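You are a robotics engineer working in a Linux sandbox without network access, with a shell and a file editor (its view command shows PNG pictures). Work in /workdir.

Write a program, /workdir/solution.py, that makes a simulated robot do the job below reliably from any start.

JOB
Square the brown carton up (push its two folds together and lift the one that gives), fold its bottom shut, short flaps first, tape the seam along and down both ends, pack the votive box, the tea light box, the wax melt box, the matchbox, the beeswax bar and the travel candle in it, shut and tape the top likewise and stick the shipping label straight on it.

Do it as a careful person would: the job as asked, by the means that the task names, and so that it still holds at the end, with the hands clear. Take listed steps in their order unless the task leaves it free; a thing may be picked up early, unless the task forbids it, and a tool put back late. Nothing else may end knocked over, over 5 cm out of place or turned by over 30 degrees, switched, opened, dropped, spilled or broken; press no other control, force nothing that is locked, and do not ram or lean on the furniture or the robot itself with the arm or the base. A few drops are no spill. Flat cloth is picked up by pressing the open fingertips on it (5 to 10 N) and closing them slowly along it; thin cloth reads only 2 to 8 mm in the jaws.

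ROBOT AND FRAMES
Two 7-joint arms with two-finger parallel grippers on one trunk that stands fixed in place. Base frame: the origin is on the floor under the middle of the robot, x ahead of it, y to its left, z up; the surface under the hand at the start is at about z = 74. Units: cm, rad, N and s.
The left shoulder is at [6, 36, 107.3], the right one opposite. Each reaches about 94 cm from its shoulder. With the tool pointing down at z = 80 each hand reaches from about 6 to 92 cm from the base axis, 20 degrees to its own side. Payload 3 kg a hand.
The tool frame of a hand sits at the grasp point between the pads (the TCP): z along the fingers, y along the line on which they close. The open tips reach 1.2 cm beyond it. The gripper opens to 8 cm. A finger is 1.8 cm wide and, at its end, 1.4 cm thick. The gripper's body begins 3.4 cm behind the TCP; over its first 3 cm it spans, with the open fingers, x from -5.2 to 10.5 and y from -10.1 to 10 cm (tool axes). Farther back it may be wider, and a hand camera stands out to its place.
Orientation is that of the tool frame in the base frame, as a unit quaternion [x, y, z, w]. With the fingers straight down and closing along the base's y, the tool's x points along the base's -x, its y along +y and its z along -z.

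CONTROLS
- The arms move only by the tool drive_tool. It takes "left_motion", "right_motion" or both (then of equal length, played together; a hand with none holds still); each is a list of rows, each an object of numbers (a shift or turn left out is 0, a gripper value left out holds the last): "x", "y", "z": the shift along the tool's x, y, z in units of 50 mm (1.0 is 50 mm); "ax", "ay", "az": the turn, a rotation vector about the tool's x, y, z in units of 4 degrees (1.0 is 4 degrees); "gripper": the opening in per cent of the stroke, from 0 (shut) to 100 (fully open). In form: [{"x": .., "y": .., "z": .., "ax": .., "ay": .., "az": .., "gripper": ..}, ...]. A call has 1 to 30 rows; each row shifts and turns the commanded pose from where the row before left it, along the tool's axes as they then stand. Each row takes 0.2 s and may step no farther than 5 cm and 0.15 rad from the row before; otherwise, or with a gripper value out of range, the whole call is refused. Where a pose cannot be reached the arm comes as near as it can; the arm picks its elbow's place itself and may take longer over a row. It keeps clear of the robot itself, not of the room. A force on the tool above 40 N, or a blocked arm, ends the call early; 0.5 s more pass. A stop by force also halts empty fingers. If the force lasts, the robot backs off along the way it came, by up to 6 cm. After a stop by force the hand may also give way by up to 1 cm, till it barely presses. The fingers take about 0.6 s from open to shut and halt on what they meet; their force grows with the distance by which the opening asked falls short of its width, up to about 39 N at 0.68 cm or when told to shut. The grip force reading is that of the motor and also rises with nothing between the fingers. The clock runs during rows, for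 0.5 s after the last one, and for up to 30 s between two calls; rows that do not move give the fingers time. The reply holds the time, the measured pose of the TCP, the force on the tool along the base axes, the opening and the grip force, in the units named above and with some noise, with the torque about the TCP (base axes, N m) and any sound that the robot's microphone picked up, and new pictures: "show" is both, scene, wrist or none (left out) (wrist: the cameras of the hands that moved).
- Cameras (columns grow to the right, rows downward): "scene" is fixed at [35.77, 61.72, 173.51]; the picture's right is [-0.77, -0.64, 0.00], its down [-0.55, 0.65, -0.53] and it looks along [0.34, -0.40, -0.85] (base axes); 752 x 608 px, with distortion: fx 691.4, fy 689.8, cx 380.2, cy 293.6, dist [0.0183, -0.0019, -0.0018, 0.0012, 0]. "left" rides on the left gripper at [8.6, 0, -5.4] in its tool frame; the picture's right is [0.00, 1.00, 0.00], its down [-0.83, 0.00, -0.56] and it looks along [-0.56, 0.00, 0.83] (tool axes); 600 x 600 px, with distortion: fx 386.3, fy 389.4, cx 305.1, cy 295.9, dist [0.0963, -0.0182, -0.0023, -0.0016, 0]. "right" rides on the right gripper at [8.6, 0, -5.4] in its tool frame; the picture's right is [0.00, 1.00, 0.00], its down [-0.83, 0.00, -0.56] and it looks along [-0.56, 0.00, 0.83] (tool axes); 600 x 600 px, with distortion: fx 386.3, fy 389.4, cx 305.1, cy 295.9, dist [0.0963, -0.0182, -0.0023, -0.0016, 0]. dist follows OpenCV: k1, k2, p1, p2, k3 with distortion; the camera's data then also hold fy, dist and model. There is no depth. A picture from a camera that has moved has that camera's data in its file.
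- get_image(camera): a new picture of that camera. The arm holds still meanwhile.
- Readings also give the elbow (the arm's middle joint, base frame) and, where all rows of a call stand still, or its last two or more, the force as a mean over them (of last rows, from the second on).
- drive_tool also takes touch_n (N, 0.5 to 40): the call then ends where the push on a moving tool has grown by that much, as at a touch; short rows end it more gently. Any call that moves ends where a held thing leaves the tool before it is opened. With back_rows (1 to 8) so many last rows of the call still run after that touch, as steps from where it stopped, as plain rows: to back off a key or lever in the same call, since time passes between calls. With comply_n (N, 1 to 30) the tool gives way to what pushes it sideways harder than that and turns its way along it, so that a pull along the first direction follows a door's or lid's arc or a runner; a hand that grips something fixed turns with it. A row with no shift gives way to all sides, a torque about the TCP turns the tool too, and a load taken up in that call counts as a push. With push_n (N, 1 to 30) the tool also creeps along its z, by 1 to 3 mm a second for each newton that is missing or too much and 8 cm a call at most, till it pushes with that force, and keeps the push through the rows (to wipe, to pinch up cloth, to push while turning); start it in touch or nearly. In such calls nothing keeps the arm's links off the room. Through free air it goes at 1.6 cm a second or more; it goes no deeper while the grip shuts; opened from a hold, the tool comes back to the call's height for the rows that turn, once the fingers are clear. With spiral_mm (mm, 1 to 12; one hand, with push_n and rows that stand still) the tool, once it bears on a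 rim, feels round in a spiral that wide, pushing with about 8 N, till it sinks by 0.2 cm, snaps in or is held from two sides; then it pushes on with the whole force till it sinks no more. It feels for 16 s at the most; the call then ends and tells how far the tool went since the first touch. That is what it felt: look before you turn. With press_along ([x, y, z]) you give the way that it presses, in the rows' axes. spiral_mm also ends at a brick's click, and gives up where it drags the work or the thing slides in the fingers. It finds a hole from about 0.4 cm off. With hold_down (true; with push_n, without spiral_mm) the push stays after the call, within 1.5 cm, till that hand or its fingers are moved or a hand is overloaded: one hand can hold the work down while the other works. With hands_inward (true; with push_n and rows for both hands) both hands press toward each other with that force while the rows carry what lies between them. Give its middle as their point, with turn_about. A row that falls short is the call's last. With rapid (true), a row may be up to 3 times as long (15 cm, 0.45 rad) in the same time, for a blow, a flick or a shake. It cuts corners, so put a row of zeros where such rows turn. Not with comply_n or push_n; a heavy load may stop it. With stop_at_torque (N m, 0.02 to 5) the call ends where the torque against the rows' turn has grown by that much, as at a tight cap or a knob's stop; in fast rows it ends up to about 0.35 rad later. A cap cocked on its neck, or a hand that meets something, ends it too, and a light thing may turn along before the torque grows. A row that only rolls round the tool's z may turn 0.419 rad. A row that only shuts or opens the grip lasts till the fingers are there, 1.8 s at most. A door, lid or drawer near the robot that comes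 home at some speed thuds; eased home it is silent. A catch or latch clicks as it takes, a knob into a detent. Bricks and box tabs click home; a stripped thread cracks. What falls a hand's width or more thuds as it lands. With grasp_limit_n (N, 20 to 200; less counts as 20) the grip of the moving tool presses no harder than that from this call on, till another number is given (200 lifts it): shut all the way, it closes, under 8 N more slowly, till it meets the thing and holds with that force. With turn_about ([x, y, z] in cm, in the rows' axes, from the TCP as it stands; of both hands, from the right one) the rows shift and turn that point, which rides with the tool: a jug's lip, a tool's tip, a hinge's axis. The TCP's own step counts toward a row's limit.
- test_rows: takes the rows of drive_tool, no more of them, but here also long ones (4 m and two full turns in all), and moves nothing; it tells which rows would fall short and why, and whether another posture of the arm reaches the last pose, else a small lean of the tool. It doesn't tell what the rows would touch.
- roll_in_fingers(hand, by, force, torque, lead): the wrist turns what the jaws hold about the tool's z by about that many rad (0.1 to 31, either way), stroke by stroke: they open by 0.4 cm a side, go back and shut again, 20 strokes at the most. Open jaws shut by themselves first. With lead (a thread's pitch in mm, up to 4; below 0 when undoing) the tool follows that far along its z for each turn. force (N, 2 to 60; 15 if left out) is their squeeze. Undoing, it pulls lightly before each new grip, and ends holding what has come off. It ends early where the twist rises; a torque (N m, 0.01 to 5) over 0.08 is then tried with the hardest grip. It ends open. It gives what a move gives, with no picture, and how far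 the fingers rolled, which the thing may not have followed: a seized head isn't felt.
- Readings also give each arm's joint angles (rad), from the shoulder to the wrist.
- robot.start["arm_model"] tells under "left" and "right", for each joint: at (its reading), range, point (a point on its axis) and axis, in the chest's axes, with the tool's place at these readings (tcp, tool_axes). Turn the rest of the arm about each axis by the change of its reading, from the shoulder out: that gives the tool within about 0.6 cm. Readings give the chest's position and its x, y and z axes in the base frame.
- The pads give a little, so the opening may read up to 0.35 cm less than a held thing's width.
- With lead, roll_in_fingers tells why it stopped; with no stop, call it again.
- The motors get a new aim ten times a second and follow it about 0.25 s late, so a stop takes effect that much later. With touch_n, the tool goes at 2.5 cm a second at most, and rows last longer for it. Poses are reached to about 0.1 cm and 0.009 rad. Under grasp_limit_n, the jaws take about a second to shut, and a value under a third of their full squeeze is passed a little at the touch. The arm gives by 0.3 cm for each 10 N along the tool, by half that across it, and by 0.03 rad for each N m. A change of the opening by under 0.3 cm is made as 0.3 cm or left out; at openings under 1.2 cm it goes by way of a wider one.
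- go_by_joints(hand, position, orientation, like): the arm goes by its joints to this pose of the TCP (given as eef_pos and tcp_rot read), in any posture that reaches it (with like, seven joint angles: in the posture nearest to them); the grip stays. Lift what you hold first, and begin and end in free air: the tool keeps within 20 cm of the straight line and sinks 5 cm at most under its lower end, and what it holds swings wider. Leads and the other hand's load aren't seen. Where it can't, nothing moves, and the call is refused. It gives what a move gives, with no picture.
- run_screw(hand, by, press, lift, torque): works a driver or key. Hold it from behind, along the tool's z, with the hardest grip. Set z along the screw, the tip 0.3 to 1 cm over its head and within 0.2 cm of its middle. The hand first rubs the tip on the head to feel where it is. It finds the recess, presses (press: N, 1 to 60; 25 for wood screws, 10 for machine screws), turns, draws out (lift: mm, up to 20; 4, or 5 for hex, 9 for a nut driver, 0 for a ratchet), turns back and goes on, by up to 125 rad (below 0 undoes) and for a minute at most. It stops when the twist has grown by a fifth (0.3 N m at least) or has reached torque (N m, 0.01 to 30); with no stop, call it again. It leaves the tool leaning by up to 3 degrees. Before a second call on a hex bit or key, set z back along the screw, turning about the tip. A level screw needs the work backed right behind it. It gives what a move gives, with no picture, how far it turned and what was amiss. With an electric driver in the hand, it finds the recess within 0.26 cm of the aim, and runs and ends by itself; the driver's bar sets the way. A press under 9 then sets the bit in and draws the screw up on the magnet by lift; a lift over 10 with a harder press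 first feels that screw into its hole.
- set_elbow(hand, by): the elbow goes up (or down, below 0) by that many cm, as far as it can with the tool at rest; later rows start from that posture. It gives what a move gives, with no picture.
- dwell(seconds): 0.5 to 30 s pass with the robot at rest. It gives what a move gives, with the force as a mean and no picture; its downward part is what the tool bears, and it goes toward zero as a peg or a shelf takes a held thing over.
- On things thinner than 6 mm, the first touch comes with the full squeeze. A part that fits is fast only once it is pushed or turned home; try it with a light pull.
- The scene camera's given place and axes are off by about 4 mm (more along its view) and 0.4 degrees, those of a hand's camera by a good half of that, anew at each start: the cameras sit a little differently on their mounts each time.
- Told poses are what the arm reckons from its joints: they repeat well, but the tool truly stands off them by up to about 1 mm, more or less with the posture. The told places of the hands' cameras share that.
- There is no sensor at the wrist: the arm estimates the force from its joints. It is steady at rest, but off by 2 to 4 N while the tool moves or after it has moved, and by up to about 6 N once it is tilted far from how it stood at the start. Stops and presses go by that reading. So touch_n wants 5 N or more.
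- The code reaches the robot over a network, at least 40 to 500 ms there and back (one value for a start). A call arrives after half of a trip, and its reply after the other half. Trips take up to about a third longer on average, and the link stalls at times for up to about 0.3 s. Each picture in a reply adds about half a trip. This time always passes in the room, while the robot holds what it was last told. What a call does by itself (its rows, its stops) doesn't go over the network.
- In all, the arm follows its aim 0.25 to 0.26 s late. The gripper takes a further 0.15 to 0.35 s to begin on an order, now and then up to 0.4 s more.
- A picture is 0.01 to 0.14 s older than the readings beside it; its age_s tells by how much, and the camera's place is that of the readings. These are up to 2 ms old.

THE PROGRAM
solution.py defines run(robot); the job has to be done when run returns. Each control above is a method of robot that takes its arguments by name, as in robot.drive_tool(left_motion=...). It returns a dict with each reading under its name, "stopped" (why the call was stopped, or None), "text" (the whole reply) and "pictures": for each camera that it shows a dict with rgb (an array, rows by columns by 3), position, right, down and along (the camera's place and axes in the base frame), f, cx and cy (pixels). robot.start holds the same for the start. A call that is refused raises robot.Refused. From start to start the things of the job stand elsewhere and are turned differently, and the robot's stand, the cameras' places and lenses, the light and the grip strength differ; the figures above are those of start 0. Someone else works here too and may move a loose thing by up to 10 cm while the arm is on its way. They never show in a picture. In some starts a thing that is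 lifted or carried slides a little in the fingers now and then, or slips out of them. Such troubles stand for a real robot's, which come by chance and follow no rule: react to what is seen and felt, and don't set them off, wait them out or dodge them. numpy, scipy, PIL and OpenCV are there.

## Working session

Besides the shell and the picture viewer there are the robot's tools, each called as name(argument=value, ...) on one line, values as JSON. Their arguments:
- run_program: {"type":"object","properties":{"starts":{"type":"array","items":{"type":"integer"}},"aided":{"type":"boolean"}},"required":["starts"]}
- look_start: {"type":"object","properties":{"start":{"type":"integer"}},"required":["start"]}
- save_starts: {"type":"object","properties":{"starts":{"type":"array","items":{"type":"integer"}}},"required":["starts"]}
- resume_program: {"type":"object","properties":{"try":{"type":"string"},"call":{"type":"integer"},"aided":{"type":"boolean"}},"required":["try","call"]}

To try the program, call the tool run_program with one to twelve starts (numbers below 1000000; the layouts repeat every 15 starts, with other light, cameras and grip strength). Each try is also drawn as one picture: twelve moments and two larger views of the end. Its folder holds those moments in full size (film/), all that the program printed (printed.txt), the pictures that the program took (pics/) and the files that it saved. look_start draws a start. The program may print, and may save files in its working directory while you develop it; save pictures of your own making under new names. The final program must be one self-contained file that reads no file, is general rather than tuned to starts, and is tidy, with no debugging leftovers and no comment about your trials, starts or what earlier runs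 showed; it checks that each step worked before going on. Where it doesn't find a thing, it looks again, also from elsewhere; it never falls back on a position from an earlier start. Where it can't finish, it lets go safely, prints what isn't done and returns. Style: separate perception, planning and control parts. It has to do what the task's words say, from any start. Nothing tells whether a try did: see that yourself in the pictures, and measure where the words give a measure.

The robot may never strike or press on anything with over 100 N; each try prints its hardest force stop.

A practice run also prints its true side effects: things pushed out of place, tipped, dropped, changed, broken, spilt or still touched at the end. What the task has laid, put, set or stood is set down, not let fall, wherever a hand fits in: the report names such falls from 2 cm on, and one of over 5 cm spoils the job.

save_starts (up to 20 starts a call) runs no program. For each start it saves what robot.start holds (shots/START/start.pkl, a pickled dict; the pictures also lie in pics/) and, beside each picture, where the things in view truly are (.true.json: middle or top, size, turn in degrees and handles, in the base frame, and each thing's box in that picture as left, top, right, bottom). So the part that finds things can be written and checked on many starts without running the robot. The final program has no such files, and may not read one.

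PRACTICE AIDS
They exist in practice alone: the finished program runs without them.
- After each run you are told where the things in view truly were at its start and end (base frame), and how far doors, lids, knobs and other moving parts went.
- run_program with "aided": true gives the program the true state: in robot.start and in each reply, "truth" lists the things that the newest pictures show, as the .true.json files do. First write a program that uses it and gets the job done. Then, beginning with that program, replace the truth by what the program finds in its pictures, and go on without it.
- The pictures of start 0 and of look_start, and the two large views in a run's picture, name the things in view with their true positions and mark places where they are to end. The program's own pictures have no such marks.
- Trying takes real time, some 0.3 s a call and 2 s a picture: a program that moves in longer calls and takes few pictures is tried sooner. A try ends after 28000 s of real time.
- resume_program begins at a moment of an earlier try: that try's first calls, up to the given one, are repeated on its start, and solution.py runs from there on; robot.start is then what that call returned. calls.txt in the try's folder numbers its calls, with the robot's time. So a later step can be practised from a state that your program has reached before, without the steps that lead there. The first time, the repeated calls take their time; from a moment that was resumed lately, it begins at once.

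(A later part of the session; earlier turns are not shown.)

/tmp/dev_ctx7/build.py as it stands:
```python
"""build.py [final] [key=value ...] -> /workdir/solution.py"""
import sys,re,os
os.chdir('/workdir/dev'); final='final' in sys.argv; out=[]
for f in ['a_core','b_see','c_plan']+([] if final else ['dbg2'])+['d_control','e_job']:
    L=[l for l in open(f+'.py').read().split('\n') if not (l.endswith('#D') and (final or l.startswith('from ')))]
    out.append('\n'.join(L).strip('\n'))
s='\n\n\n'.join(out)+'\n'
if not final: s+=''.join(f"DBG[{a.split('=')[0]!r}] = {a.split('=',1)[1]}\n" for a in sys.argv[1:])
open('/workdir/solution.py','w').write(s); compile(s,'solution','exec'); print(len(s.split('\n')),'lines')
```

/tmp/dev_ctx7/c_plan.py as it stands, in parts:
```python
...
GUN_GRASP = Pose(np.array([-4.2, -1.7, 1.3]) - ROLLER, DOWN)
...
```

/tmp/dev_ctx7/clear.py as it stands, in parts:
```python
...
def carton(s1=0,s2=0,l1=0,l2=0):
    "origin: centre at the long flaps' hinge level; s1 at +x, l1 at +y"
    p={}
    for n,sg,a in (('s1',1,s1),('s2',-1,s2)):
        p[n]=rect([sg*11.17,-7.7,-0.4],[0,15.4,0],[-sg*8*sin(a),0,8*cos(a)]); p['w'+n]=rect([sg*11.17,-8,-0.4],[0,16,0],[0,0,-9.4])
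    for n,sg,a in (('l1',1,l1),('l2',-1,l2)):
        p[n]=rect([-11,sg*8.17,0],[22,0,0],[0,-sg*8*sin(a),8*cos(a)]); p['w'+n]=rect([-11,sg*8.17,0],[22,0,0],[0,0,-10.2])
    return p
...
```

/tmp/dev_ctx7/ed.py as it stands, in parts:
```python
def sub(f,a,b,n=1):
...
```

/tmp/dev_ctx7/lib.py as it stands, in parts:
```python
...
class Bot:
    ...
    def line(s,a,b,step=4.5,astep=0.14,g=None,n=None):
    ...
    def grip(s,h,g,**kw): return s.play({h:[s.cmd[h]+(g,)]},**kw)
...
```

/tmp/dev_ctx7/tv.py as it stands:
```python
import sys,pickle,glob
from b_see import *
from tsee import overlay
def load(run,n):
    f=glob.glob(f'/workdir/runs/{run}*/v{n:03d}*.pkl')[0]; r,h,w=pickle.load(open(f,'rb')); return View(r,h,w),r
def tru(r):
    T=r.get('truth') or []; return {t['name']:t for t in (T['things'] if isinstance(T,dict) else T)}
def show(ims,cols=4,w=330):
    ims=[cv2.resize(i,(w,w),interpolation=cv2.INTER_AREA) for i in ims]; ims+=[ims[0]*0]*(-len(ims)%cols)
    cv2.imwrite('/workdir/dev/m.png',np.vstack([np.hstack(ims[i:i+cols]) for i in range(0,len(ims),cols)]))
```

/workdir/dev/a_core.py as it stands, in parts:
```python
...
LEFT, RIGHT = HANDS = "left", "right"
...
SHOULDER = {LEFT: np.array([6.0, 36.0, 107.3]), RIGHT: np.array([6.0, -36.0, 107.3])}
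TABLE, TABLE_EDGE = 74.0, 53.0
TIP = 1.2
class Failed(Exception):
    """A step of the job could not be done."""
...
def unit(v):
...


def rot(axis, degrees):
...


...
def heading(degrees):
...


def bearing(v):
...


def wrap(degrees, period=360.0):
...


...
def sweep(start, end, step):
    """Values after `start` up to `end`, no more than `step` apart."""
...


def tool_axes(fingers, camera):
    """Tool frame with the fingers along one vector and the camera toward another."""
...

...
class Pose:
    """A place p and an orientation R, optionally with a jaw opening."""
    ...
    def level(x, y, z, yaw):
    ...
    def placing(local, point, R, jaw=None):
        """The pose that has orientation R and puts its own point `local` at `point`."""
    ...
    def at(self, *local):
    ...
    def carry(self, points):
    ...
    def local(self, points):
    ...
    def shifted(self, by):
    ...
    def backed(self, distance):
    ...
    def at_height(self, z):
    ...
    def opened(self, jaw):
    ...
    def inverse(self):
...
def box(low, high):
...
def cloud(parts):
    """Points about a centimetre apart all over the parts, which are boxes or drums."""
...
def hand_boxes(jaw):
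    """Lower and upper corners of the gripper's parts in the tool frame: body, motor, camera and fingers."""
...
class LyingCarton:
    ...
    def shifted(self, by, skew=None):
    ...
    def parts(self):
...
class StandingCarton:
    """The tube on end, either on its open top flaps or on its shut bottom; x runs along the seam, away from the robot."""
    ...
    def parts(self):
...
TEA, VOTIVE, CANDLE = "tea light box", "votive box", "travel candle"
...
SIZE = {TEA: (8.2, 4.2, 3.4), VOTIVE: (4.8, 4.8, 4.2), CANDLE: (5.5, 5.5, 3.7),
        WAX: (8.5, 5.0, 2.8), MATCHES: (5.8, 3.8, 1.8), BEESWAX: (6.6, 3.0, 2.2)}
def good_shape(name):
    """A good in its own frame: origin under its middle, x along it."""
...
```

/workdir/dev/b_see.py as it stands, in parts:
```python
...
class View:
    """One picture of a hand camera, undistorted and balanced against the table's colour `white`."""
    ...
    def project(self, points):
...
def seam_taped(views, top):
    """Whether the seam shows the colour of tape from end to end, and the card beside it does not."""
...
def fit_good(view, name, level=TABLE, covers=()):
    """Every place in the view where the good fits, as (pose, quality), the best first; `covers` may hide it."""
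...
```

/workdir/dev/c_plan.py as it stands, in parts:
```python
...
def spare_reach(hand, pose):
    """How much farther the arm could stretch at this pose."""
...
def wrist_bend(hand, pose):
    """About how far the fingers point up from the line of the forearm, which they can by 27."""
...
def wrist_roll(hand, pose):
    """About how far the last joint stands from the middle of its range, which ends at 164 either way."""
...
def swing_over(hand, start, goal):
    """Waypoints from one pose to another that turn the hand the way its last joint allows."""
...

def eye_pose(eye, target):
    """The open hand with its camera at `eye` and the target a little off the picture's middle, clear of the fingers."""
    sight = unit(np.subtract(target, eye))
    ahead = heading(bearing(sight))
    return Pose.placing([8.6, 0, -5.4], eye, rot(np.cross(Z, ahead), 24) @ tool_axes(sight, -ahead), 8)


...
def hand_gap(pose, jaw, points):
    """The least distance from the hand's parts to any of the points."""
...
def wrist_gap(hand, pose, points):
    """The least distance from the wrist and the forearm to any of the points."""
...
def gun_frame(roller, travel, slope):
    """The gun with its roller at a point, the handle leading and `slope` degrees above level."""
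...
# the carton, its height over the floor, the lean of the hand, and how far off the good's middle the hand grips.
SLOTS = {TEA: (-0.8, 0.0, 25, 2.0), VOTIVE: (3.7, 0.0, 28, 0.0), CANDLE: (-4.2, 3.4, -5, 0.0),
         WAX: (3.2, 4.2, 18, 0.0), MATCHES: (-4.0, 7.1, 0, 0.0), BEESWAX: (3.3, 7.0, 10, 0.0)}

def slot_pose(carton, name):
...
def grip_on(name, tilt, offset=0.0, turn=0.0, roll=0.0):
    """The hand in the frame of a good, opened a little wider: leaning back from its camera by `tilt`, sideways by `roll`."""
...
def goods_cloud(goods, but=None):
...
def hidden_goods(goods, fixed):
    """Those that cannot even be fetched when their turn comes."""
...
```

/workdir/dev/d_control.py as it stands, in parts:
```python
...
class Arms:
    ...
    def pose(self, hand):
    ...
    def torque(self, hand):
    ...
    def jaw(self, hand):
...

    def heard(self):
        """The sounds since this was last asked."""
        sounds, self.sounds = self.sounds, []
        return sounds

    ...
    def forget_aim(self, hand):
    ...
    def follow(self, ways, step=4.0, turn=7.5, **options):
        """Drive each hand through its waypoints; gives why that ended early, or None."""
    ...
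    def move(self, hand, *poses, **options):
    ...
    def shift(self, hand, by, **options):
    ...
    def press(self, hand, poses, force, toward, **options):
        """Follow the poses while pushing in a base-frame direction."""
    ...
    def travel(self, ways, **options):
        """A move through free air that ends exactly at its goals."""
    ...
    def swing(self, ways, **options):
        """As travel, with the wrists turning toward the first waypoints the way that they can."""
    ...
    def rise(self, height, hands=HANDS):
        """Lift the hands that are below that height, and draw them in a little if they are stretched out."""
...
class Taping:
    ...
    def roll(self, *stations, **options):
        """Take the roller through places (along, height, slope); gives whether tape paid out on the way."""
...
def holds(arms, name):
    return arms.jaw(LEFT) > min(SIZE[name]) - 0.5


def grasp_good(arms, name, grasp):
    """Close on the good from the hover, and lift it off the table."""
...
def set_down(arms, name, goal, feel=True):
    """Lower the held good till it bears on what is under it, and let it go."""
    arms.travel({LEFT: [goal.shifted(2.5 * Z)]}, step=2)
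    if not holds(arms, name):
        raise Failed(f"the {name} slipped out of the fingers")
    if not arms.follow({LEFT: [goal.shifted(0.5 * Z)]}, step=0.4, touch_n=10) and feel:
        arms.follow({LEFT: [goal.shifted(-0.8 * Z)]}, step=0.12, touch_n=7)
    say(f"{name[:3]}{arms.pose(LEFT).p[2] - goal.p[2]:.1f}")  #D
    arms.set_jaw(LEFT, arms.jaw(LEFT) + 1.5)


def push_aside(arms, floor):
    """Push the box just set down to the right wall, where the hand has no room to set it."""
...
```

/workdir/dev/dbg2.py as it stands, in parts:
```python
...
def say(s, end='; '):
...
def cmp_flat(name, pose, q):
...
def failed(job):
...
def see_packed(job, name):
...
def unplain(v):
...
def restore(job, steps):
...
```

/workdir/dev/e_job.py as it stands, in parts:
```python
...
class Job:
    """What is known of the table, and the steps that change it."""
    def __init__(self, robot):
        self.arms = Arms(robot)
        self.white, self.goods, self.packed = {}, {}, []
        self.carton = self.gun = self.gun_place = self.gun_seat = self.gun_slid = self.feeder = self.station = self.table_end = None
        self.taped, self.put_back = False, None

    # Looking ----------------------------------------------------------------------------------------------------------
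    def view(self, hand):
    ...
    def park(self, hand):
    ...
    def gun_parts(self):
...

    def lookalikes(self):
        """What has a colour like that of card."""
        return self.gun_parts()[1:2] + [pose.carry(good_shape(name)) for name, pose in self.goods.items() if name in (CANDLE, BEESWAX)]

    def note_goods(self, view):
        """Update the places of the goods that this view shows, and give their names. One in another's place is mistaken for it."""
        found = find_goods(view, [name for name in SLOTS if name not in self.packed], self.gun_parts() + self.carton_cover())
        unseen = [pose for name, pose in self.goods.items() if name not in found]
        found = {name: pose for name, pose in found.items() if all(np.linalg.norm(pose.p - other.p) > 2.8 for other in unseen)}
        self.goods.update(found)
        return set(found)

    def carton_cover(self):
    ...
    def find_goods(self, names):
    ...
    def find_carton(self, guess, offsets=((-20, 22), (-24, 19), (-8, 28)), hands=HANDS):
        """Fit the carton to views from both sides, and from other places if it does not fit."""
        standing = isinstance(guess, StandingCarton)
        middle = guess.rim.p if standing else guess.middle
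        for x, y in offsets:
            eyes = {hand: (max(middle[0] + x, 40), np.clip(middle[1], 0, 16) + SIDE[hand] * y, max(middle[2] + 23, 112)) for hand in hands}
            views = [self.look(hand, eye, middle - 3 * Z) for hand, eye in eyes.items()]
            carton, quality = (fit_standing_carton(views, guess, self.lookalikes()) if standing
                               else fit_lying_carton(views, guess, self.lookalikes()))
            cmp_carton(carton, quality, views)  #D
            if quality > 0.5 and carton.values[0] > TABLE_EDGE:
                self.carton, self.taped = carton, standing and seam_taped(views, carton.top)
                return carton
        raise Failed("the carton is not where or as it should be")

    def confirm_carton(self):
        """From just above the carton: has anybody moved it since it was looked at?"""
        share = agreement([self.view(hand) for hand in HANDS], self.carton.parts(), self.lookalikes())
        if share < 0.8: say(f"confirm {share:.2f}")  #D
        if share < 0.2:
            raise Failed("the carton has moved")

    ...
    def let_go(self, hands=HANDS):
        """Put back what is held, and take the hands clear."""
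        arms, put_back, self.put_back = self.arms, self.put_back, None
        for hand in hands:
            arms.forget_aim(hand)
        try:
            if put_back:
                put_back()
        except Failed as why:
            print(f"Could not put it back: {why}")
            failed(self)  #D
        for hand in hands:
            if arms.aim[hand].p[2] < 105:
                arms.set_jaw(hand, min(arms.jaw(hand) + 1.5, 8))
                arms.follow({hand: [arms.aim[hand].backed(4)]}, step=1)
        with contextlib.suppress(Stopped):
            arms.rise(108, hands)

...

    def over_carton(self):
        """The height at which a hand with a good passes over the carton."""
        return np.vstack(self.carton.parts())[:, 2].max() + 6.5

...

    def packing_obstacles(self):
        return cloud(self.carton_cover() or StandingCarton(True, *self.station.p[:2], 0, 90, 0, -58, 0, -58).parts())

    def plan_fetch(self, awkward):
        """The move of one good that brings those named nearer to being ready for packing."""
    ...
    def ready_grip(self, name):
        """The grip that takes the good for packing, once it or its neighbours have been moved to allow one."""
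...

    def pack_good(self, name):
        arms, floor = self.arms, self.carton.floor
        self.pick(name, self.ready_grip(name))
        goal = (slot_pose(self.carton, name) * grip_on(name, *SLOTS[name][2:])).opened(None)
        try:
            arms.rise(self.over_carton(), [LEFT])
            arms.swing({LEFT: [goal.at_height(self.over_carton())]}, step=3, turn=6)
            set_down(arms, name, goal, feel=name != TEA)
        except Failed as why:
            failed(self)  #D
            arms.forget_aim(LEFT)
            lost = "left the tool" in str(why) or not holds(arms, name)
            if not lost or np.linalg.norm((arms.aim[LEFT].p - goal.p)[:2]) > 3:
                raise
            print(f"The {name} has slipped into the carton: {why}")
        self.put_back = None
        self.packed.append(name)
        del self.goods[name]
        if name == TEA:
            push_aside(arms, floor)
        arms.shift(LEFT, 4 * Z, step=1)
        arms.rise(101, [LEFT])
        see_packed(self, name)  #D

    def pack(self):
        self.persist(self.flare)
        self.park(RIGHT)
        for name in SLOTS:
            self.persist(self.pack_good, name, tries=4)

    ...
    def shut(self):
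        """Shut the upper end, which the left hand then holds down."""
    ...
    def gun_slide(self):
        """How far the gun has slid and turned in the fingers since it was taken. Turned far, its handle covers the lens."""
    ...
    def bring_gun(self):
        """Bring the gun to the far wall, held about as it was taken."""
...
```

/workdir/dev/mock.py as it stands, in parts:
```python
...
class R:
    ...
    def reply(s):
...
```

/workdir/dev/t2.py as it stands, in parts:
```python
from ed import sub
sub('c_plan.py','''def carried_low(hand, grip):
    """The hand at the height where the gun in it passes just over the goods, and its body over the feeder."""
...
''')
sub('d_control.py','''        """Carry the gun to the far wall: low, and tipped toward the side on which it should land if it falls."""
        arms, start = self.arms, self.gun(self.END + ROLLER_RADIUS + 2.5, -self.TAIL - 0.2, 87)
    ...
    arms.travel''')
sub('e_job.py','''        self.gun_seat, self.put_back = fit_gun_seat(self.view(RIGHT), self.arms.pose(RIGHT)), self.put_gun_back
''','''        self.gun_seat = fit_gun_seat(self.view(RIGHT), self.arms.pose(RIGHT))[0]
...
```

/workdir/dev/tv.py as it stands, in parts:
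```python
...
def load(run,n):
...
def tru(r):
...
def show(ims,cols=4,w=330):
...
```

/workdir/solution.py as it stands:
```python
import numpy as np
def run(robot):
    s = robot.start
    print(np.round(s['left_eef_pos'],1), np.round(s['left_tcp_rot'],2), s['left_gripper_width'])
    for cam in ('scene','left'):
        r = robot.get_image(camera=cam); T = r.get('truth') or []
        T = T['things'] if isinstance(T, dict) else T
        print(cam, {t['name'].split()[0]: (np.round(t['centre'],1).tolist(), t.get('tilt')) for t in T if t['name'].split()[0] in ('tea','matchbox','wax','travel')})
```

```bash
cd /workdir/dev; cat > t.py <<'E'
from tv import *
from e_job import *
import types
for run,n in (('084_start28',13),('084_start29',12)):
    job=Job.__new__(Job); job.__dict__.update(unplain(pickle.load(open(f'/workdir/runs/{run}/state{n}.pkl','rb'))))
    hidden=hidden_goods(job.goods,job.packing_obstacles()); name,grip,place=job.plan_fetch(hidden)
    g=job.goods[name]*grip; goal=place*grip; h=max(job.over_carton(),goal.p[2]+6)
    print(name,g.p.round(1),goal.p.round(1),h,grip.jaw)
    start=g.shifted(unit(SHOULDER[LEFT]-g.p)).at_height(h)
    pts=goods_cloud(job.goods,name)
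    for p in swing_over(LEFT,start,goal.at_height(h)):
        held=(p*grip.inverse()).carry(good_shape(name))
        print(p.p.round(1),p.R[:,2].round(2),p.R[:,1].round(2),'hand %.1f wrist %.1f held %.1f'%(hand_gap(p,5,pts),wrist_gap(LEFT,p,pts),held[:,2].min()), 'reach %.1f bend %.0f roll %.0f'%(spare_reach(LEFT,p),wrist_bend(LEFT,p),wrist_roll(LEFT,p)))
E
./rp t.py
```

```text
matchbox [91.3 51.  75.7] [61.1 56.4 75.7] 81.78726491609945 6.2674960714931505
[88.1 51.2 81.8] [ 0.61 -0.06 -0.79] [ 0.26 -0.93  0.27] hand 6.8 wrist 9.4 held 79.5 reach 5.6 bend -8 roll -125
[85.9 51.7 81.8] [ 0.57 -0.11 -0.81] [ 0.52 -0.72  0.46] hand 2.4 wrist 10.3 held 78.8 reach 7.1 bend -9 roll -104
[83.6 52.1 81.8] [ 0.53 -0.16 -0.83] [ 0.74 -0.4   0.55] hand 1.5 wrist 11.0 held 78.1 reach 8.6 bend -11 roll -83
[81.4 52.5 81.8] [ 0.49 -0.21 -0.85] [ 0.86 -0.03  0.51] hand 1.6 wrist 11.2 held 77.5 reach 9.9 bend -13 roll -62
[79.1 53.  81.8] [ 0.45 -0.26 -0.86] [0.87 0.33 0.36] hand 1.8 wrist 11.4 held 77.2 reach 11.1 bend -16 roll -42
[76.8 53.4 81.8] [ 0.41 -0.31 -0.86] [0.76 0.64 0.13] hand 2.5 wrist 11.4 held 77.2 reach 12.1 bend -20 roll -21
[74.6 53.8 81.8] [ 0.36 -0.36 -0.86] [ 0.53  0.84 -0.13] hand 2.6 wrist 11.4 held 77.5 reach 13.1 bend -23 roll -0
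[72.3 54.3 81.8] [ 0.32 -0.41 -0.86] [ 0.22  0.91 -0.36] hand 1.7 wrist 11.5 held 77.3 reach 13.9 bend -28 roll 21
[70.1 54.7 81.8] [ 0.27 -0.46 -0.85] [-0.14  0.85 -0.51] hand 1.3 wrist 11.7 held 77.3 reach 14.6 bend -32 roll 41
[67.8 55.1 81.8] [ 0.23 -0.5  -0.83] [-0.49  0.68 -0.55] hand 2.5 wrist 12.1 held 77.6 reach 15.2 bend -37 roll 62
[65.6 55.5 81.8] [ 0.19 -0.55 -0.81] [-0.78  0.42 -0.46] hand 5.0 wrist 12.6 held 78.2 reach 15.7 bend -42 roll 83
[63.3 56.  81.8] [ 0.14 -0.59 -0.79] [-0.95  0.13 -0.27] hand 4.9 wrist 13.3 held 79.1 reach 16.1 bend -48 roll 103
[61.1 56.4 81.8] [ 0.1  -0.64 -0.77] [-0.99 -0.15  0.  ] hand 5.2 wrist 14.1 held 80.0 reach 16.4 bend -54 roll 123
wax melt box [89.7 26.4 76.3] [72.6 54.1 76.3] 82.26234615418592 7.209056926535307
[87.4 28.8 82.3] [ 0.46  0.02 -0.89] [ 0.59 -0.76  0.29] hand 5.7 wrist 13.8 held 78.6 reach 6.1 bend -18 roll -89
[86.1 31.1 82.3] [ 0.42 -0.03 -0.91] [ 0.8  -0.45  0.39] hand 4.5 wrist 13.8 held 77.2 reach 7.1 bend -20 roll -69
[84.7 33.4 82.3] [ 0.38 -0.08 -0.92] [ 0.92 -0.08  0.39] hand 5.4 wrist 13.3 held 76.0 reach 8.0 bend -21 roll -49
[83.4 35.7 82.3] [ 0.34 -0.13 -0.93] [0.91 0.3  0.29] hand 5.1 wrist 12.8 held 75.2 reach 8.6 bend -24 roll -29
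[82.  38.  82.3] [ 0.29 -0.18 -0.94] [0.77 0.63 0.12] hand 4.1 wrist 12.7 held 75.1 reach 9.1 bend -27 roll -9
[80.7 40.3 82.3] [ 0.25 -0.23 -0.94] [ 0.52  0.85 -0.07] hand 2.9 wrist 12.7 held 74.9 reach 9.4 bend -31 roll 11
[79.3 42.6 82.3] [ 0.2  -0.28 -0.94] [ 0.18  0.95 -0.24] hand 2.4 wrist 12.8 held 74.9 reach 9.4 bend -35 roll 31
[78.  44.9 82.3] [ 0.16 -0.32 -0.93] [-0.19  0.92 -0.35] hand 3.1 wrist 13.3 held 75.6 reach 9.3 bend -40 roll 51
[76.6 47.2 82.3] [ 0.11 -0.37 -0.92] [-0.55  0.75 -0.37] hand 4.3 wrist 14.2 held 76.6 reach 8.9 bend -45 roll 71
[75.3 49.5 82.3] [ 0.07 -0.42 -0.91] [-0.82  0.49 -0.29] hand 4.9 wrist 15.4 held 77.9 reach 8.3 bend -51 roll 90
[73.9 51.8 82.3] [ 0.02 -0.46 -0.89] [-0.98  0.18 -0.12] hand 6.4 wrist 16.6 held 79.1 reach 7.6 bend -57 roll 110
[72.6 54.1 82.3] [-0.02 -0.51 -0.86] [-0.98 -0.14  0.1 ] hand 7.1 wrist 17.7 held 80.0 reach 6.7 bend -64 roll 129
```

```bash
cd /workdir/dev; cat > t.py <<'E'
from tv import *
out={}
for d in sorted(glob.glob('/workdir/runs/0[678]*')):
    s=int(d.split('start')[1])
    if s in out: continue
    for f in sorted(glob.glob(d+'/v*r.pkl'))[::-1]:
        r=pickle.load(open(f,'rb'))[0]
        if 2<r['right_gripper_width']<2.5 and r['right_finger_force']>5: out[s]=round(r['right_finger_force']); break
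print(out)
v,r=load('084_start28',369); a=np.ascontiguousarray(r['pictures']['left']['rgb'][...,::-1])
fs=sorted(glob.glob('/workdir/runs/084_start29/v*r.pkl')); print([f[-8:-4] for f in fs])
v,r=load('084_start29',3); t=tru(r)['red tape gun']; G=Pose.level(*t['centre'][:2],GUN_LEVEL,t['yaw'])
for f in fs:
    r=pickle.load(open(f,'rb'))[0]
    if 'red tape gun' in tru(r) and r['right_eef_pos'][2]<95 and r['right_gripper_width']>7: n=int(f[-8:-5]); break
ims=[a]
for n in (3,):
  v,r=load('084_start29',n)
  u,w=np.meshgrid(np.linspace(-6,18,600),np.linspace(12,-12,600)); P=G.carry(np.c_[u.ravel(),w.ravel(),0*u.ravel()])
  px=v.project(P)[0].reshape(600,600,2).astype(np.float32); im=cv2.remap(np.clip(v.rgb*130,0,255).astype(np.uint8)[...,::-1].copy(),px[...,0],px[...,1],cv2.INTER_CUBIC)
  for k in range(0,600,50): cv2.line(im,(k,0),(k,8),(255,0,0)); cv2.line(im,(0,k),(8,k),(255,0,0))
  ims.append(im)
show(ims,2,600)
E
./rp t.py
```

```text
{18: 32, 20: 31, 21: 32, 23: 33, 24: 37, 25: 28, 26: 34, 1: 18, 22: 29, 27: 37, 28: 34, 29: 20}
['003r', '005r', '087r', '097r', '101r', '122r', '126r', '148r', '152r', '156r', '170r', '174r', '177r', '187r', '190r', '208r', '210r', '212r', '215r', '218r', '228r', '231r', '245r', '249r', '266r', '268r', '270r', '273r', '276r', '306r', '309r', '321r', '323r', '327r', '332r', '347r', '351r', '354r', '366r']
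```

View /workdir/dev/m.png

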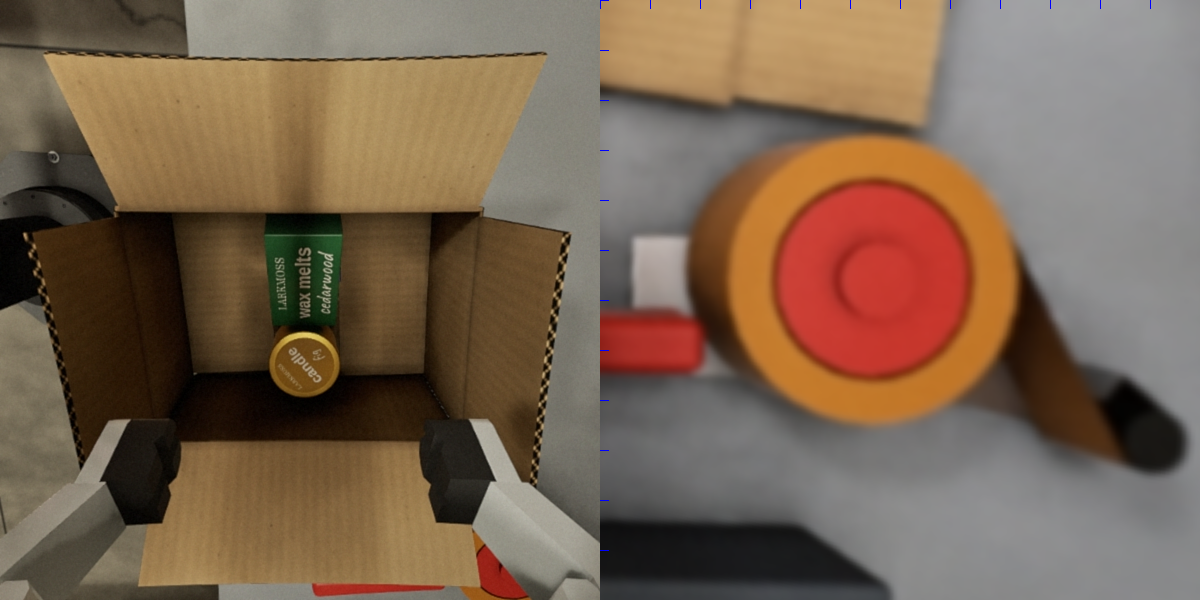

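```bash
cd /workdir/dev; cat > stats2.py <<'E'
from tv import *
from c_plan import *
for d in sorted(sum([glob.glob(f'/workdir/runs/{a}*') for a in sys.argv[1:]],[])):
    T={}; row={}
    for f in sorted(glob.glob(d+'/v*.pkl')):
        r=pickle.load(open(f,'rb'))[0]; t=tru(r); T.update(t)
        if 'brown carton' not in T: continue
        c=T['brown carton']; e1=heading(wrap(c['yaw'],180)); e2=np.cross(Z,e1); mid=np.array(c['centre'])-8.2*e2
        for n in SLOTS:
            if n in t and n not in row and c['centre'][2]<80 and c['centre'][2]>78:
                p=np.array(t[n]['centre'])-mid
                if abs(p@e1)<10 and abs(p@e2)<7.5: row[n]=(p@e1,p@e2-(-3.5 if n==TEA else SLOTS[n][0]),t[n].get('tilt',0))
    if row: print(d[-11:],' '.join(f"{n[:3]} {v[0]:4.1f},{v[1]:4.1f}"+(f't{v[2]}' if v[2] else '') for n,v in row.items()))
E
./rp stats2.py 066 068 069 07 084
```

```text
066_start19 tea  0.7, 0.3 vot  0.7,-0.1 tra  0.1, 0.3 wax  0.2, 0.1 mat  0.1, 0.3 bee  0.3, 0.3
066_start21 tea  0.5,-0.2 vot  0.8,-0.4 tra  0.3,-0.1 wax  0.4,-0.4 mat  0.3,-0.3 bee  0.4,-0.3
066_start22 tea  1.2, 0.0 vot  0.8,-0.2
068_start18 tea  0.4,-0.2 vot  0.8,-0.5 tra  0.4,-0.1 wax  0.5,-0.3 mat  0.3,-0.2 bee  0.5,-0.2
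068_start20 tea  0.0, 0.1
068_start21 tea  0.4,-0.4 vot  0.4,-0.3 tra  0.4,-0.0 wax  0.5,-0.3 mat  0.4,-0.4 bee  0.4,-0.3
071_start24 tea  0.5, 0.6 vot  0.4, 0.4 tra  0.5, 0.5 wax  0.4, 0.3 mat  0.6, 1.0 bee  0.2, 1.0
071_start25 tea  0.3,-0.0 vot  0.7,-0.3 tra  0.5,-0.2 wax  0.6,-0.3 mat  0.5,-0.2 bee  0.6,-0.2
071_start26 tea  1.3, 0.7 vot  0.8, 0.7 tra  0.8, 1.1 wax  0.3, 0.6 mat  0.4, 0.5 bee  0.3, 0.5
078_start20 tea  0.1, 0.6 vot  0.1, 0.3 tra  0.1, 0.5 wax  0.1, 0.3 mat  0.1, 0.3 bee -0.0, 0.5
078_start22 tea  0.3,-0.0 vot  0.8,-0.6 tra  0.3, 0.0 wax  0.3,-0.2 mat  0.5,-0.2 bee  0.3,-0.2
078_start27 tea  0.4,-0.2 vot  0.8,-0.6 tra  0.5,-0.0 wax  0.4,-0.3 mat  0.5,-0.3 bee  0.5,-0.2
079_start27 tea  0.5,-0.3 vot  0.8,-0.6 tra  0.4, 0.0 wax  0.4,-0.4 mat  0.4,-0.3 bee  0.5,-0.2
084_start23 tea  0.1, 0.5 vot  0.7, 0.5 tra  0.2, 0.8 wax  0.6, 0.5 mat  0.4, 0.3 bee  0.5, 0.1
084_start27 tea  0.6,-0.2 vot  0.9,-0.4 tra  0.5, 0.2 wax  0.5,-0.2 mat  0.6,-0.1 bee  0.5, 0.0
084_start28 tea  0.3, 0.9 vot  0.7, 1.0 tra  0.2, 1.4 wax  0.2, 0.4t28
084_start29 tea -0.1, 0.1 vot -0.1,-0.1
```

```bash
cd /workdir/dev; cat > t.py <<'E'
from tv import *
from c_plan import *
for d in ['071_start24','071_start26','078_start20','084_start23','084_start27','084_start28','078_start22']:
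    d='/workdir/runs/'+d
    st=sorted((int(f.split('what')[1][:-4]),pickle.load(open(f,'rb'))) for f in glob.glob(d+'/what*.pkl'))
    a=[n for n,w in st if w.startswith('pack')][0]; b=([n for n,w in st if n>a]+[999])[0]
    o=[];last=None
    for f in sorted(glob.glob(d+'/v*.pkl')):
        n=int(f[-8:-5])
        if not a<=n<=b: continue
        t=tru(pickle.load(open(f,'rb'))[0])
        if 'brown carton' in t:
            c=t['brown carton']; e1=heading(wrap(c['yaw'],180)); e2=np.cross(Z,e1); mid=(np.array(c['centre'])-8.2*e2)[:2]
            if last is None or np.abs(mid-last).max()>0.12: o.append(f"{n-a}:{mid[0]:.1f},{mid[1]:.1f}"); last=mid
    try: est=np.round(pickle.load(open(d+f'/state{b}.pkl','rb'))['carton'][2:4],1)
    except: est=None
    print(d[-11:],' '.join(o),'est',est)
E
./rp t.py; grep -o "pack:.\{80\}" ../runs/084_start28/log.txt
```

```text
071_start24 0:62.7,7.9 16:62.7,8.5 157:62.7,8.0 est [63.1  9. ]
071_start26 0:63.3,7.7 42:63.3,7.2 63:63.3,7.0 121:63.6,7.6 est [64.   7.9]
078_start20 0:63.0,7.8 15:62.6,7.7 47:62.6,7.1 est [62.7  7.8]
084_start23 0:62.1,7.8 15:61.9,7.4 41:61.9,7.0 122:61.7,7.5 est [62.2  7.3]
084_start27 0:63.4,7.7 15:63.3,7.5 42:63.2,7.5 est [63.6  7.2]
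084_start28 0:62.1,8.0 15:61.8,8.1 65:61.9,7.2 131:61.9,8.1 est None
078_start22 0:63.0,7.9 15:63.2,7.7 est [63.6  7.6]
pack:1976 persist:1855 pack_good:1950 ready_grip:1938;  L[63.8,5.4,112.9]F[1,0,0]w8.0
```

```bash
cd /workdir/dev; cat > t3.py <<'E'
from tv import *
from e_job import *
for d in sorted(sum([glob.glob(f'/workdir/runs/{a}*') for a in ('066','068','071','078','084')],[])):
    T={}; row={}
    for f in sorted(glob.glob(d+'/v*l.pkl')):
        r,h,w=pickle.load(open(f,'rb')); t=tru(r); T.update(t)
        if 'brown carton' not in T: continue
        c=T['brown carton']; e1=heading(wrap(c['yaw'],180)); e2=np.cross(Z,e1); mid=np.array(c['centre'])-8.2*e2
        for n in SLOTS:
            if n in t and n not in row and c['centre'][2]<80 and c['centre'][2]>78:
                p=np.array(t[n]['centre'])-mid
                if abs(p@e1)<10 and abs(p@e2)<7.5:
                    v=View(r,h,w); C=StandingCarton(True,*mid[:2],bearing(e1),90,0,-55,0,-55); P=C.parts()
                    res=fit_good(v,n,C.floor.p[2]+SLOTS[n][1],covers=P[3:5])
                    res=[(q,np.linalg.norm((pose.p-t[n]['centre'])[:2])) for pose,q in res]
                    res=[x for x in res if x[1]<3]
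                    row[n]=f"{res[0][0]:.2f}/{res[0][1]:.1f}" if res else '   -    '
    if row: print(d[-11:],' '.join(f"{n[:3]} {v}" for n,v in row.items()))
E
./rp t3.py; cat > t.py <<'E'
from c_plan import *
C=StandingCarton(True,63,8,0,90,0,-54,0,-54); pts=cloud(C.parts())
for n in SLOTS:
    for dy in (0,-0.3,-0.6,0.4):
        p=(slot_pose(C,n)*grip_on(n,*SLOTS[n][2:])).shifted(dy*Y); print(n[:3],dy,'%.2f %.1f'%(hand_gap(p,p.jaw,pts),wrist_gap(LEFT,p,pts)),end=' | ')
    print()
E
./rp t.py
```

```text
066_start19 tea 0.62/0.4 vot 0.81/0.0 tra 0.73/0.2 wax 0.60/0.4 mat 0.74/0.3 bee 0.69/1.5
066_start21 tea 0.98/0.3 vot 0.93/0.2 tra 0.71/0.1 wax 0.92/0.2 mat 0.49/1.5 bee 0.94/0.1
066_start22 tea    -     vot 0.77/0.1
068_start18 tea    -     vot 0.76/0.6 tra 0.67/0.4 wax    -     mat 0.54/0.4 bee 0.55/0.3
068_start20 tea 0.98/0.3
068_start21 tea 0.98/0.2 vot 0.93/0.3 tra 0.72/0.1 wax 0.92/0.2 mat 0.53/1.3 bee 0.91/0.1
071_start24 tea    -     vot 0.59/1.4 tra 0.88/0.2 wax    -     mat    -     bee    -    
071_start25 tea 0.97/0.1 vot 0.90/0.2 tra 0.62/0.5 wax 0.81/0.1 mat 0.67/0.2 bee 0.94/0.1
071_start26 tea 0.95/0.6 vot 0.82/0.4 tra 0.75/0.5 wax 0.65/2.0 mat 0.78/0.4 bee 0.94/0.6
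078_start20 tea 0.98/0.3 vot 0.74/0.4 tra 0.77/0.4 wax 0.84/0.4 mat 0.70/0.5 bee 0.97/0.3
078_start22 tea    -     vot 0.74/0.2 tra 0.77/0.1 wax 0.30/2.1 mat 0.66/0.4 bee 0.59/0.2
078_start27 tea    -     vot 0.75/0.7 tra 0.67/0.5 wax    -     mat 0.70/0.4 bee 0.65/0.4
084_start23 tea    -     vot 0.48/2.3 tra 0.82/0.5 wax    -     mat 0.46/2.1 bee 0.57/0.5
084_start27 tea    -     vot 0.76/0.4 tra 0.64/0.9 wax    -     mat 0.78/0.4 bee 0.62/0.5
084_start28 tea 0.98/0.5 vot 0.85/0.8 tra 0.85/0.6 wax 0.90/0.0
084_start29 tea    -     vot 0.61/0.2
tea 0 0.80 0.2 | tea -0.3 0.80 0.2 | tea -0.6 0.61 0.2 | tea 0.4 0.80 0.1 | 
vot 0 0.80 0.2 | vot -0.3 0.80 0.2 | vot -0.6 0.80 0.2 | vot 0.4 0.72 0.1 | 
tra 0 0.73 2.6 | tra -0.3 0.49 2.6 | tra -0.6 0.36 2.6 | tra 0.4 0.77 2.6 | 
wax 0 0.80 3.2 | wax -0.3 0.80 3.2 | wax -0.6 0.80 3.3 | wax 0.4 0.80 3.2 | 
mat 0 0.80 5.1 | mat -0.3 0.80 5.1 | mat -0.6 0.80 5.1 | mat 0.4 0.80 5.1 | 
bee 0 0.80 5.4 | bee -0.3 0.80 5.5 | bee -0.6 0.80 5.5 | bee 0.4 0.80 5.4 | 
```

```bash
cd /workdir/dev; cat > t.py <<'E'
from tv import *
from e_job import *
ims=[]
for d,names in (('084_start27',(TEA,WAX)),('071_start24',(WAX,BEESWAX))):
    T={}; row={}
    for f in sorted(glob.glob('/workdir/runs/'+d+'/v*l.pkl')):
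        r,h,w=pickle.load(open(f,'rb')); t=tru(r); T.update(t)
        if 'brown carton' not in T: continue
        c=T['brown carton']; e1=heading(wrap(c['yaw'],180)); e2=np.cross(Z,e1); mid=np.array(c['centre'])-8.2*e2
        for n in names:
            if n in t and n not in row and 78<c['centre'][2]<80:
                p=np.array(t[n]['centre'])-mid
                if abs(p@e1)<10 and abs(p@e2)<7.5:
                    row[n]=1; v=View(r,h,w); im=np.ascontiguousarray(r['pictures'][h]['rgb'][...,::-1]); ims.append(im)
                    px=v.project(np.array([t[n]['centre']])+[0,0,SIZE[n][2]/2])[0][0].astype(int)
                    s=np.s_[px[1]-15:px[1]+15,px[0]-25:px[0]+25]; print(d,n,np.median(v.hue[s]),np.median(v.saturation[s]),np.median(v.value[s]),w)
show(ims,4,330)
E
./rp t.py
```

```text
084_start27 tea light box 211.92334 0.12359564 0.7933383 [124.78867 136.88173 137.4694 ]
084_start27 wax melt box 114.63522 0.17742959 0.7942598 [124.78867 136.88173 137.4694 ]
071_start24 wax melt box 110.787704 0.105827436 1.0524292 [142.28438 139.99464 131.44395]
071_start24 beeswax bar 36.305775 0.22828683 1.3924582 [142.28438 139.99464 131.44395]
```

View /workdir/dev/m.png

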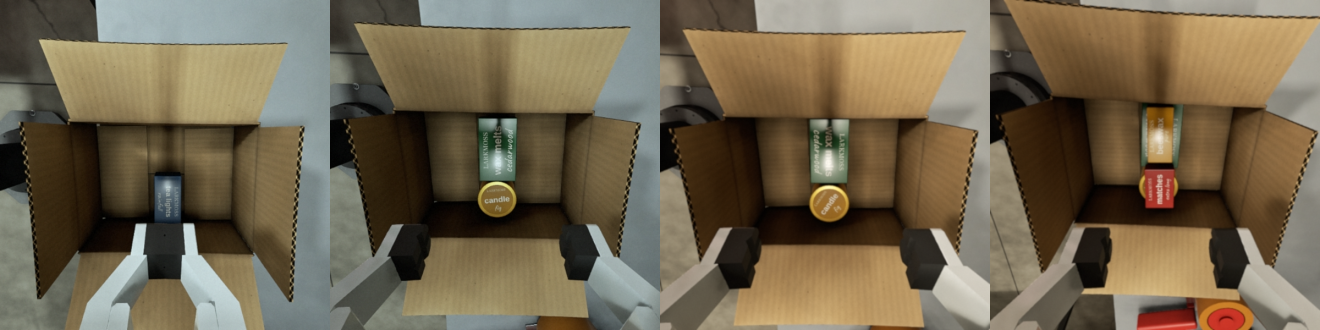

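```bash
cd /workdir/dev; cat > t.py <<'E'
from ed import sub
sub('c_plan.py','''def eye_pose(eye, target):''','''def carrying_way(start, goal, load, level):
    """The left hand's way from over one pose to over another, high enough that it and its load stay above a level."""
    points = np.vstack([load, *(box(*corners) for corners in hand_boxes(8))])
    way = [pose.shifted((level - pose.carry(points)[:, 2].min()) * Z) for pose in (start, *swing_over(LEFT, start, goal))]
    return [pose.shifted(max(0, 1 - spare_reach(LEFT, pose)) * unit((SHOULDER[LEFT] - pose.p) * [1, 1, 0])) for pose in way[:-1]] + way[-1:]


def eye_pose(eye, target):''')
sub('c_plan.py','CANDLE: (-4.2, 3.4, -5, 0.0)','CANDLE: (-4.4, 3.4, -5, 0.0)')
sub('c_plan.py','WAX: (3.2, 4.2, 18, 0.0)','WAX: (3.1, 4.2, 18, 0.0)')
sub('d_control.py','''    def heard(self):''','''    def grip_force(self, hand):
        return self.reply[hand + "_finger_force"]

    def heard(self):''')
sub('d_control.py','''    return arms.jaw(LEFT) > min(SIZE[name]) - 0.5
''','''    return arms.jaw(LEFT) > min(SIZE[name]) - 0.5 and arms.grip_force(LEFT) > 5
''')
sub('d_control.py','''    arms.travel({LEFT: [goal.shifted(2.5 * Z)]}, step=2)
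    if not holds(arms, name):
        raise Failed(f"the {name} slipped out of the fingers")
    if not arms.follow({LEFT: [goal.shifted(0.5 * Z)]}, step=0.4, touch_n=10) and feel:
        arms.follow({LEFT: [goal.shifted(-0.8 * Z)]}, step=0.12, touch_n=7)
''','''    arms.travel({LEFT: [goal.at_height(min(arms.aim[LEFT].p[2], goal.p[2] + 4.5))]}, step=2)
    if not holds(arms, name):
        raise Failed(f"the {name} slipped out of the fingers")
    if not arms.follow({LEFT: [goal.shifted(0.5 * Z)]}, step=0.4, touch_n=10) and feel:
        arms.follow({LEFT: [goal.shifted(-0.8 * Z)]}, step=0.12, touch_n=7)
    if arms.pose(LEFT).p[2] > goal.p[2] + 1.2:
        say(f"high{arms.pose(LEFT).p[2] - goal.p[2]:.1f}")  #D
        arms.press(LEFT, [arms.aim[LEFT]] * 12, 14, -Z)
''')
sub('e_job.py','''    def note_goods(self, view):
        """Update the places of the goods that this view shows, and give their names. One in another's place is mistaken for it."""
        found = find_goods(view, [name for name in SLOTS if name not in self.packed], self.gun_parts() + self.carton_cover())
''','''    def note_goods(self, view):
        """Update the places of the goods that this view shows, and give their names. One in another's place is mistaken for it."""
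        names = [name for name in SLOTS if name not in self.packed and name != self.held]
        found = find_goods(view, names, self.gun_parts() + self.carton_cover() + self.held_parts())
''')
sub('e_job.py','''    def lookalikes(self):
        """What has a colour like that of card."""
        return self.gun_parts()[1:2] + [pose''','''    def held_parts(self):
        return [self.arms.pose(LEFT).carry(self.load)] if self.held else []

    def lookalikes(self):
        """What has a colour like that of card, or hides it."""
        return self.gun_parts()[1:2] + self.held_parts() + [pose''')
sub('e_job.py','''        self.taped, self.put_back = False, None
''','''        self.taped, self.held, self.load, self.put_back = False, None, None, None
''')
sub('e_job.py','''    def confirm_carton(self):''','''    def confirm_carton(self, hands=HANDS):''')
sub('e_job.py','''[self.view(hand) for hand in HANDS], self.carton.parts()''','''[self.view(hand) for hand in hands], self.carton.parts()''')
sub('e_job.py','''            failed(self)  #D
        for hand in hands:
            if arms.aim''','''            failed(self)  #D
        self.held = None
        for hand in hands:
            if arms.aim''')
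s=open('e_job.py').read()
a=s.index('    def over_carton(self):'); b=s.index('    def packing_obstacles(self):')
s=s[:a]+'''    def free_level(self):
        """The height above which nothing on the left half of the table is in the way."""
        return max(np.vstack(self.carton.parts())[:, 2].max(), TABLE + SIZE[VOTIVE][2]) + 2.5

    def check_goods(self, *needed):
        """From close by: are the goods where they were seen?"""
        before = dict(self.goods)
        seen = self.note_goods(self.view(LEFT))
        for name in needed: cmp_flat(name, self.goods[name] if name in seen else None, 0)  #D
        if set(needed) - seen or any(np.linalg.norm(self.goods[n].p - before[n].p) > 2.2 for n in seen & set(before)):
            raise Failed("the goods are not where they were seen")

    def pick(self, name, grip):
        """Hover over the good, look at it once more, and take it."""
        arms, good = self.arms, self.goods[name]
        hover = (good * grip).backed(8).opened(8)
        high = hover.at_height(max(hover.p[2], self.free_level() + 4, 90))
        high = high.shifted(max(0, 2 - spare_reach(LEFT, high)) * unit(SHOULDER[LEFT] - high.p))
        arms.rise(high.p[2], [LEFT])
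        arms.swing({LEFT: [high, hover]})
        self.check_goods(name)
        turn = 0 if name == CANDLE else wrap(self.goods[name].yaw - good.yaw, 90 if name == VOTIVE else 180)
        self.goods[name] = Pose.level(*self.goods[name].p, good.yaw + turn)
        grasp = self.goods[name] * grip
        self.held, self.load, self.put_back = name, grip.local(good_shape(name)), lambda: self.drop_off(grasp.opened(None))
        grasp_good(arms, name, grasp)

    def carry(self, goal):
        self.arms.travel({LEFT: carrying_way(self.arms.aim[LEFT], goal, self.load, self.free_level())}, step=3, turn=6)

    def drop_off(self, grasp):
        """Take the good that is in the fingers back to where it stood."""
        if holds(self.arms, self.held):
            if np.linalg.norm((self.arms.aim[LEFT].p - grasp.p)[:2]) > 4:
                self.carry(grasp)
            set_down(self.arms, self.held, grasp)

    def move_good(self, name, grip, place):
        self.pick(name, grip)
        goal = (place * grip).opened(None)
        self.carry(goal)
        self.check_goods()
        set_down(self.arms, name, goal)
        self.held, self.put_back, self.goods[name] = None, None, place
        self.arms.move(LEFT, self.arms.aim[LEFT].backed(6), step=1.5)

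'''+s[b:]
a=s.index('    def pack_good(self, name):'); b=s.index('    def pack(self):')
s=s[:a]+'''    def pack_good(self, name):
        arms = self.arms
        if self.carton_disturbed:
            self.find_carton(self.carton)
            self.park(RIGHT)
        self.pick(name, self.ready_grip(name))
        goal = (slot_pose(self.carton, name) * grip_on(name, *SLOTS[name][2:])).opened(None)
        try:
            self.carry(goal)
            self.confirm_carton([LEFT])
            set_down(arms, name, goal, feel=name != TEA)
        except Failed as why:
            failed(self)  #D
            arms.forget_aim(LEFT)
            self.carton_disturbed, lost = True, "left the tool" in str(why) or not holds(arms, name)
            if not lost or np.linalg.norm((arms.aim[LEFT].p - goal.p)[:2]) > 3:
                raise
            print(f"The {name} has slipped into the carton: {why}")
        self.held, self.put_back = None, None
        self.packed.append(name)
        del self.goods[name]
        if name == TEA:
            self.carton_disturbed = True
            push_aside(arms, self.carton.floor)
        arms.shift(LEFT, 4 * Z, step=1)
        arms.rise(101, [LEFT])
        see_packed(self, name)  #D

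'''+s[b:]
s=s.replace('''                self.carton, self.taped = carton, standing and seam_taped(views, carton.top)
''','''                self.carton, self.carton_disturbed, self.taped = carton, False, standing and seam_taped(views, carton.top)
''').replace('''        self.taped, self.held, self.load, self.put_back = False, None, None, None
''','''        self.held = self.load = self.put_back = None
        self.taped = self.carton_disturbed = False
''')
open('e_job.py','w').write(s)
E
./rp t.py; grep -n "over_carton" *.py | grep -v final_v1; cat > t.py <<'E'
from d_control import *
top=Pose.level(63,8,TABLE+18.55,0); e1,e2=X,Y
def left(x,t): return Pose.placing([0,0,TIP],top.at(x,0,0),rot(e2,-t)@tool_axes(-Z,-e1),8)
for x,t in ((-2,29),(-3,29),(-2,35),(-4,33)):
    L=cloud([left(x,t).carry(box(*c)) for c in (*hand_boxes(8),((-4.3,-4.3,-25),(4.3,4.3,-11)))])
    for al,h,s in ((11,-5,87),(11,-5,82),(11,-5,78),(11,2,82),(11,2,78),(5,1,95)):
        p=gun_frame(top.at(al,0,h),-e1,s)*GUN_GRASP; print(f"{hand_gap(p,2.2,L):.1f}",end=' ')
    print(x,t)
L=cloud([left(6,30).carry(box(*c)) for c in (*hand_boxes(8),((-4.3,-4.3,-25),(4.3,4.3,-11)))]); print('old limit',hand_gap(gun_frame(top.at(17,0,1),-e1,70)*GUN_GRASP,2.2,L))
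E
./rp t.py; cat x_label.py | head -8
```

```text
t.py:61:a=s.index('    def over_carton(self):'); b=s.index('    def packing_obstacles(self):')
5.5 4.4 3.7 7.3 6.1 5.4 -2 29
6.2 5.0 4.2 8.1 7.0 6.2 -3 29
6.0 4.8 4.0 8.4 7.4 6.8 -2 35
7.4 6.1 5.1 9.5 8.4 8.0 -4 33
old limit 1.8072942458791308
def run(robot):
    job=Job(robot); restore(job,[("stick the label on",)]); arms=job.arms; DBG['calls']=0
    place=job.carton.top*LABEL_PLACE
    def pic(tag):
        v=job.view(RIGHT); t=DBG['shots'][-1].get('shipping label')
        say(f"\n{tag}@{DBG['calls']} F{arms.force(RIGHT).round(1)} {place.local(t['centre']).round(2) if t else None} {t and t['foot_top_z']}")
        return v
    e1, first = place.R[:, 0], laying_pose(place, 58)
```

```bash
cd /workdir/dev; cat > x_wall.py <<'E'
def run(robot):
    job=Job(robot); restore(job,[("shut and tape the bottom",)]); arms=job.arms
    job.shut(); t=job.bring_gun(); wall, low = t.END + ROLLER_RADIUS, -t.TAIL - 0.2
    for slope,bite in ((87,1.2),(83,1.2),(80,1.2),(76,1.2),(80,0.8)):
        say(f"\nslope {slope}")
        try:
            t.roll((wall+2.5,low,slope),(wall + 1.2, low, slope), step=0.7)
            free = arms.torque(RIGHT) @ t.e2; say(f"free{free:.2f}")
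            for along in sweep(wall + 1.2, wall - 2.4, 0.3):
                if t.roll((along, low, slope)) or free - arms.torque(RIGHT) @ t.e2 > 0.3: break
            say("|touch")
            t.roll((along - bite, low + 0.3, slope), step=0.3)
            for h in (-3.4,-1.9,-0.6): t.roll((along - bite, h, slope), step=0.5)
            t.roll((wall+2.5,-0.6,slope),step=0.7)
            job.gun_slide()
        except Failed as why:
            failed(job); break
E
python build.py resume="('084_start29',170)"; cat x_wall.py >> ../solution.py
```

```text
2248 lines
```

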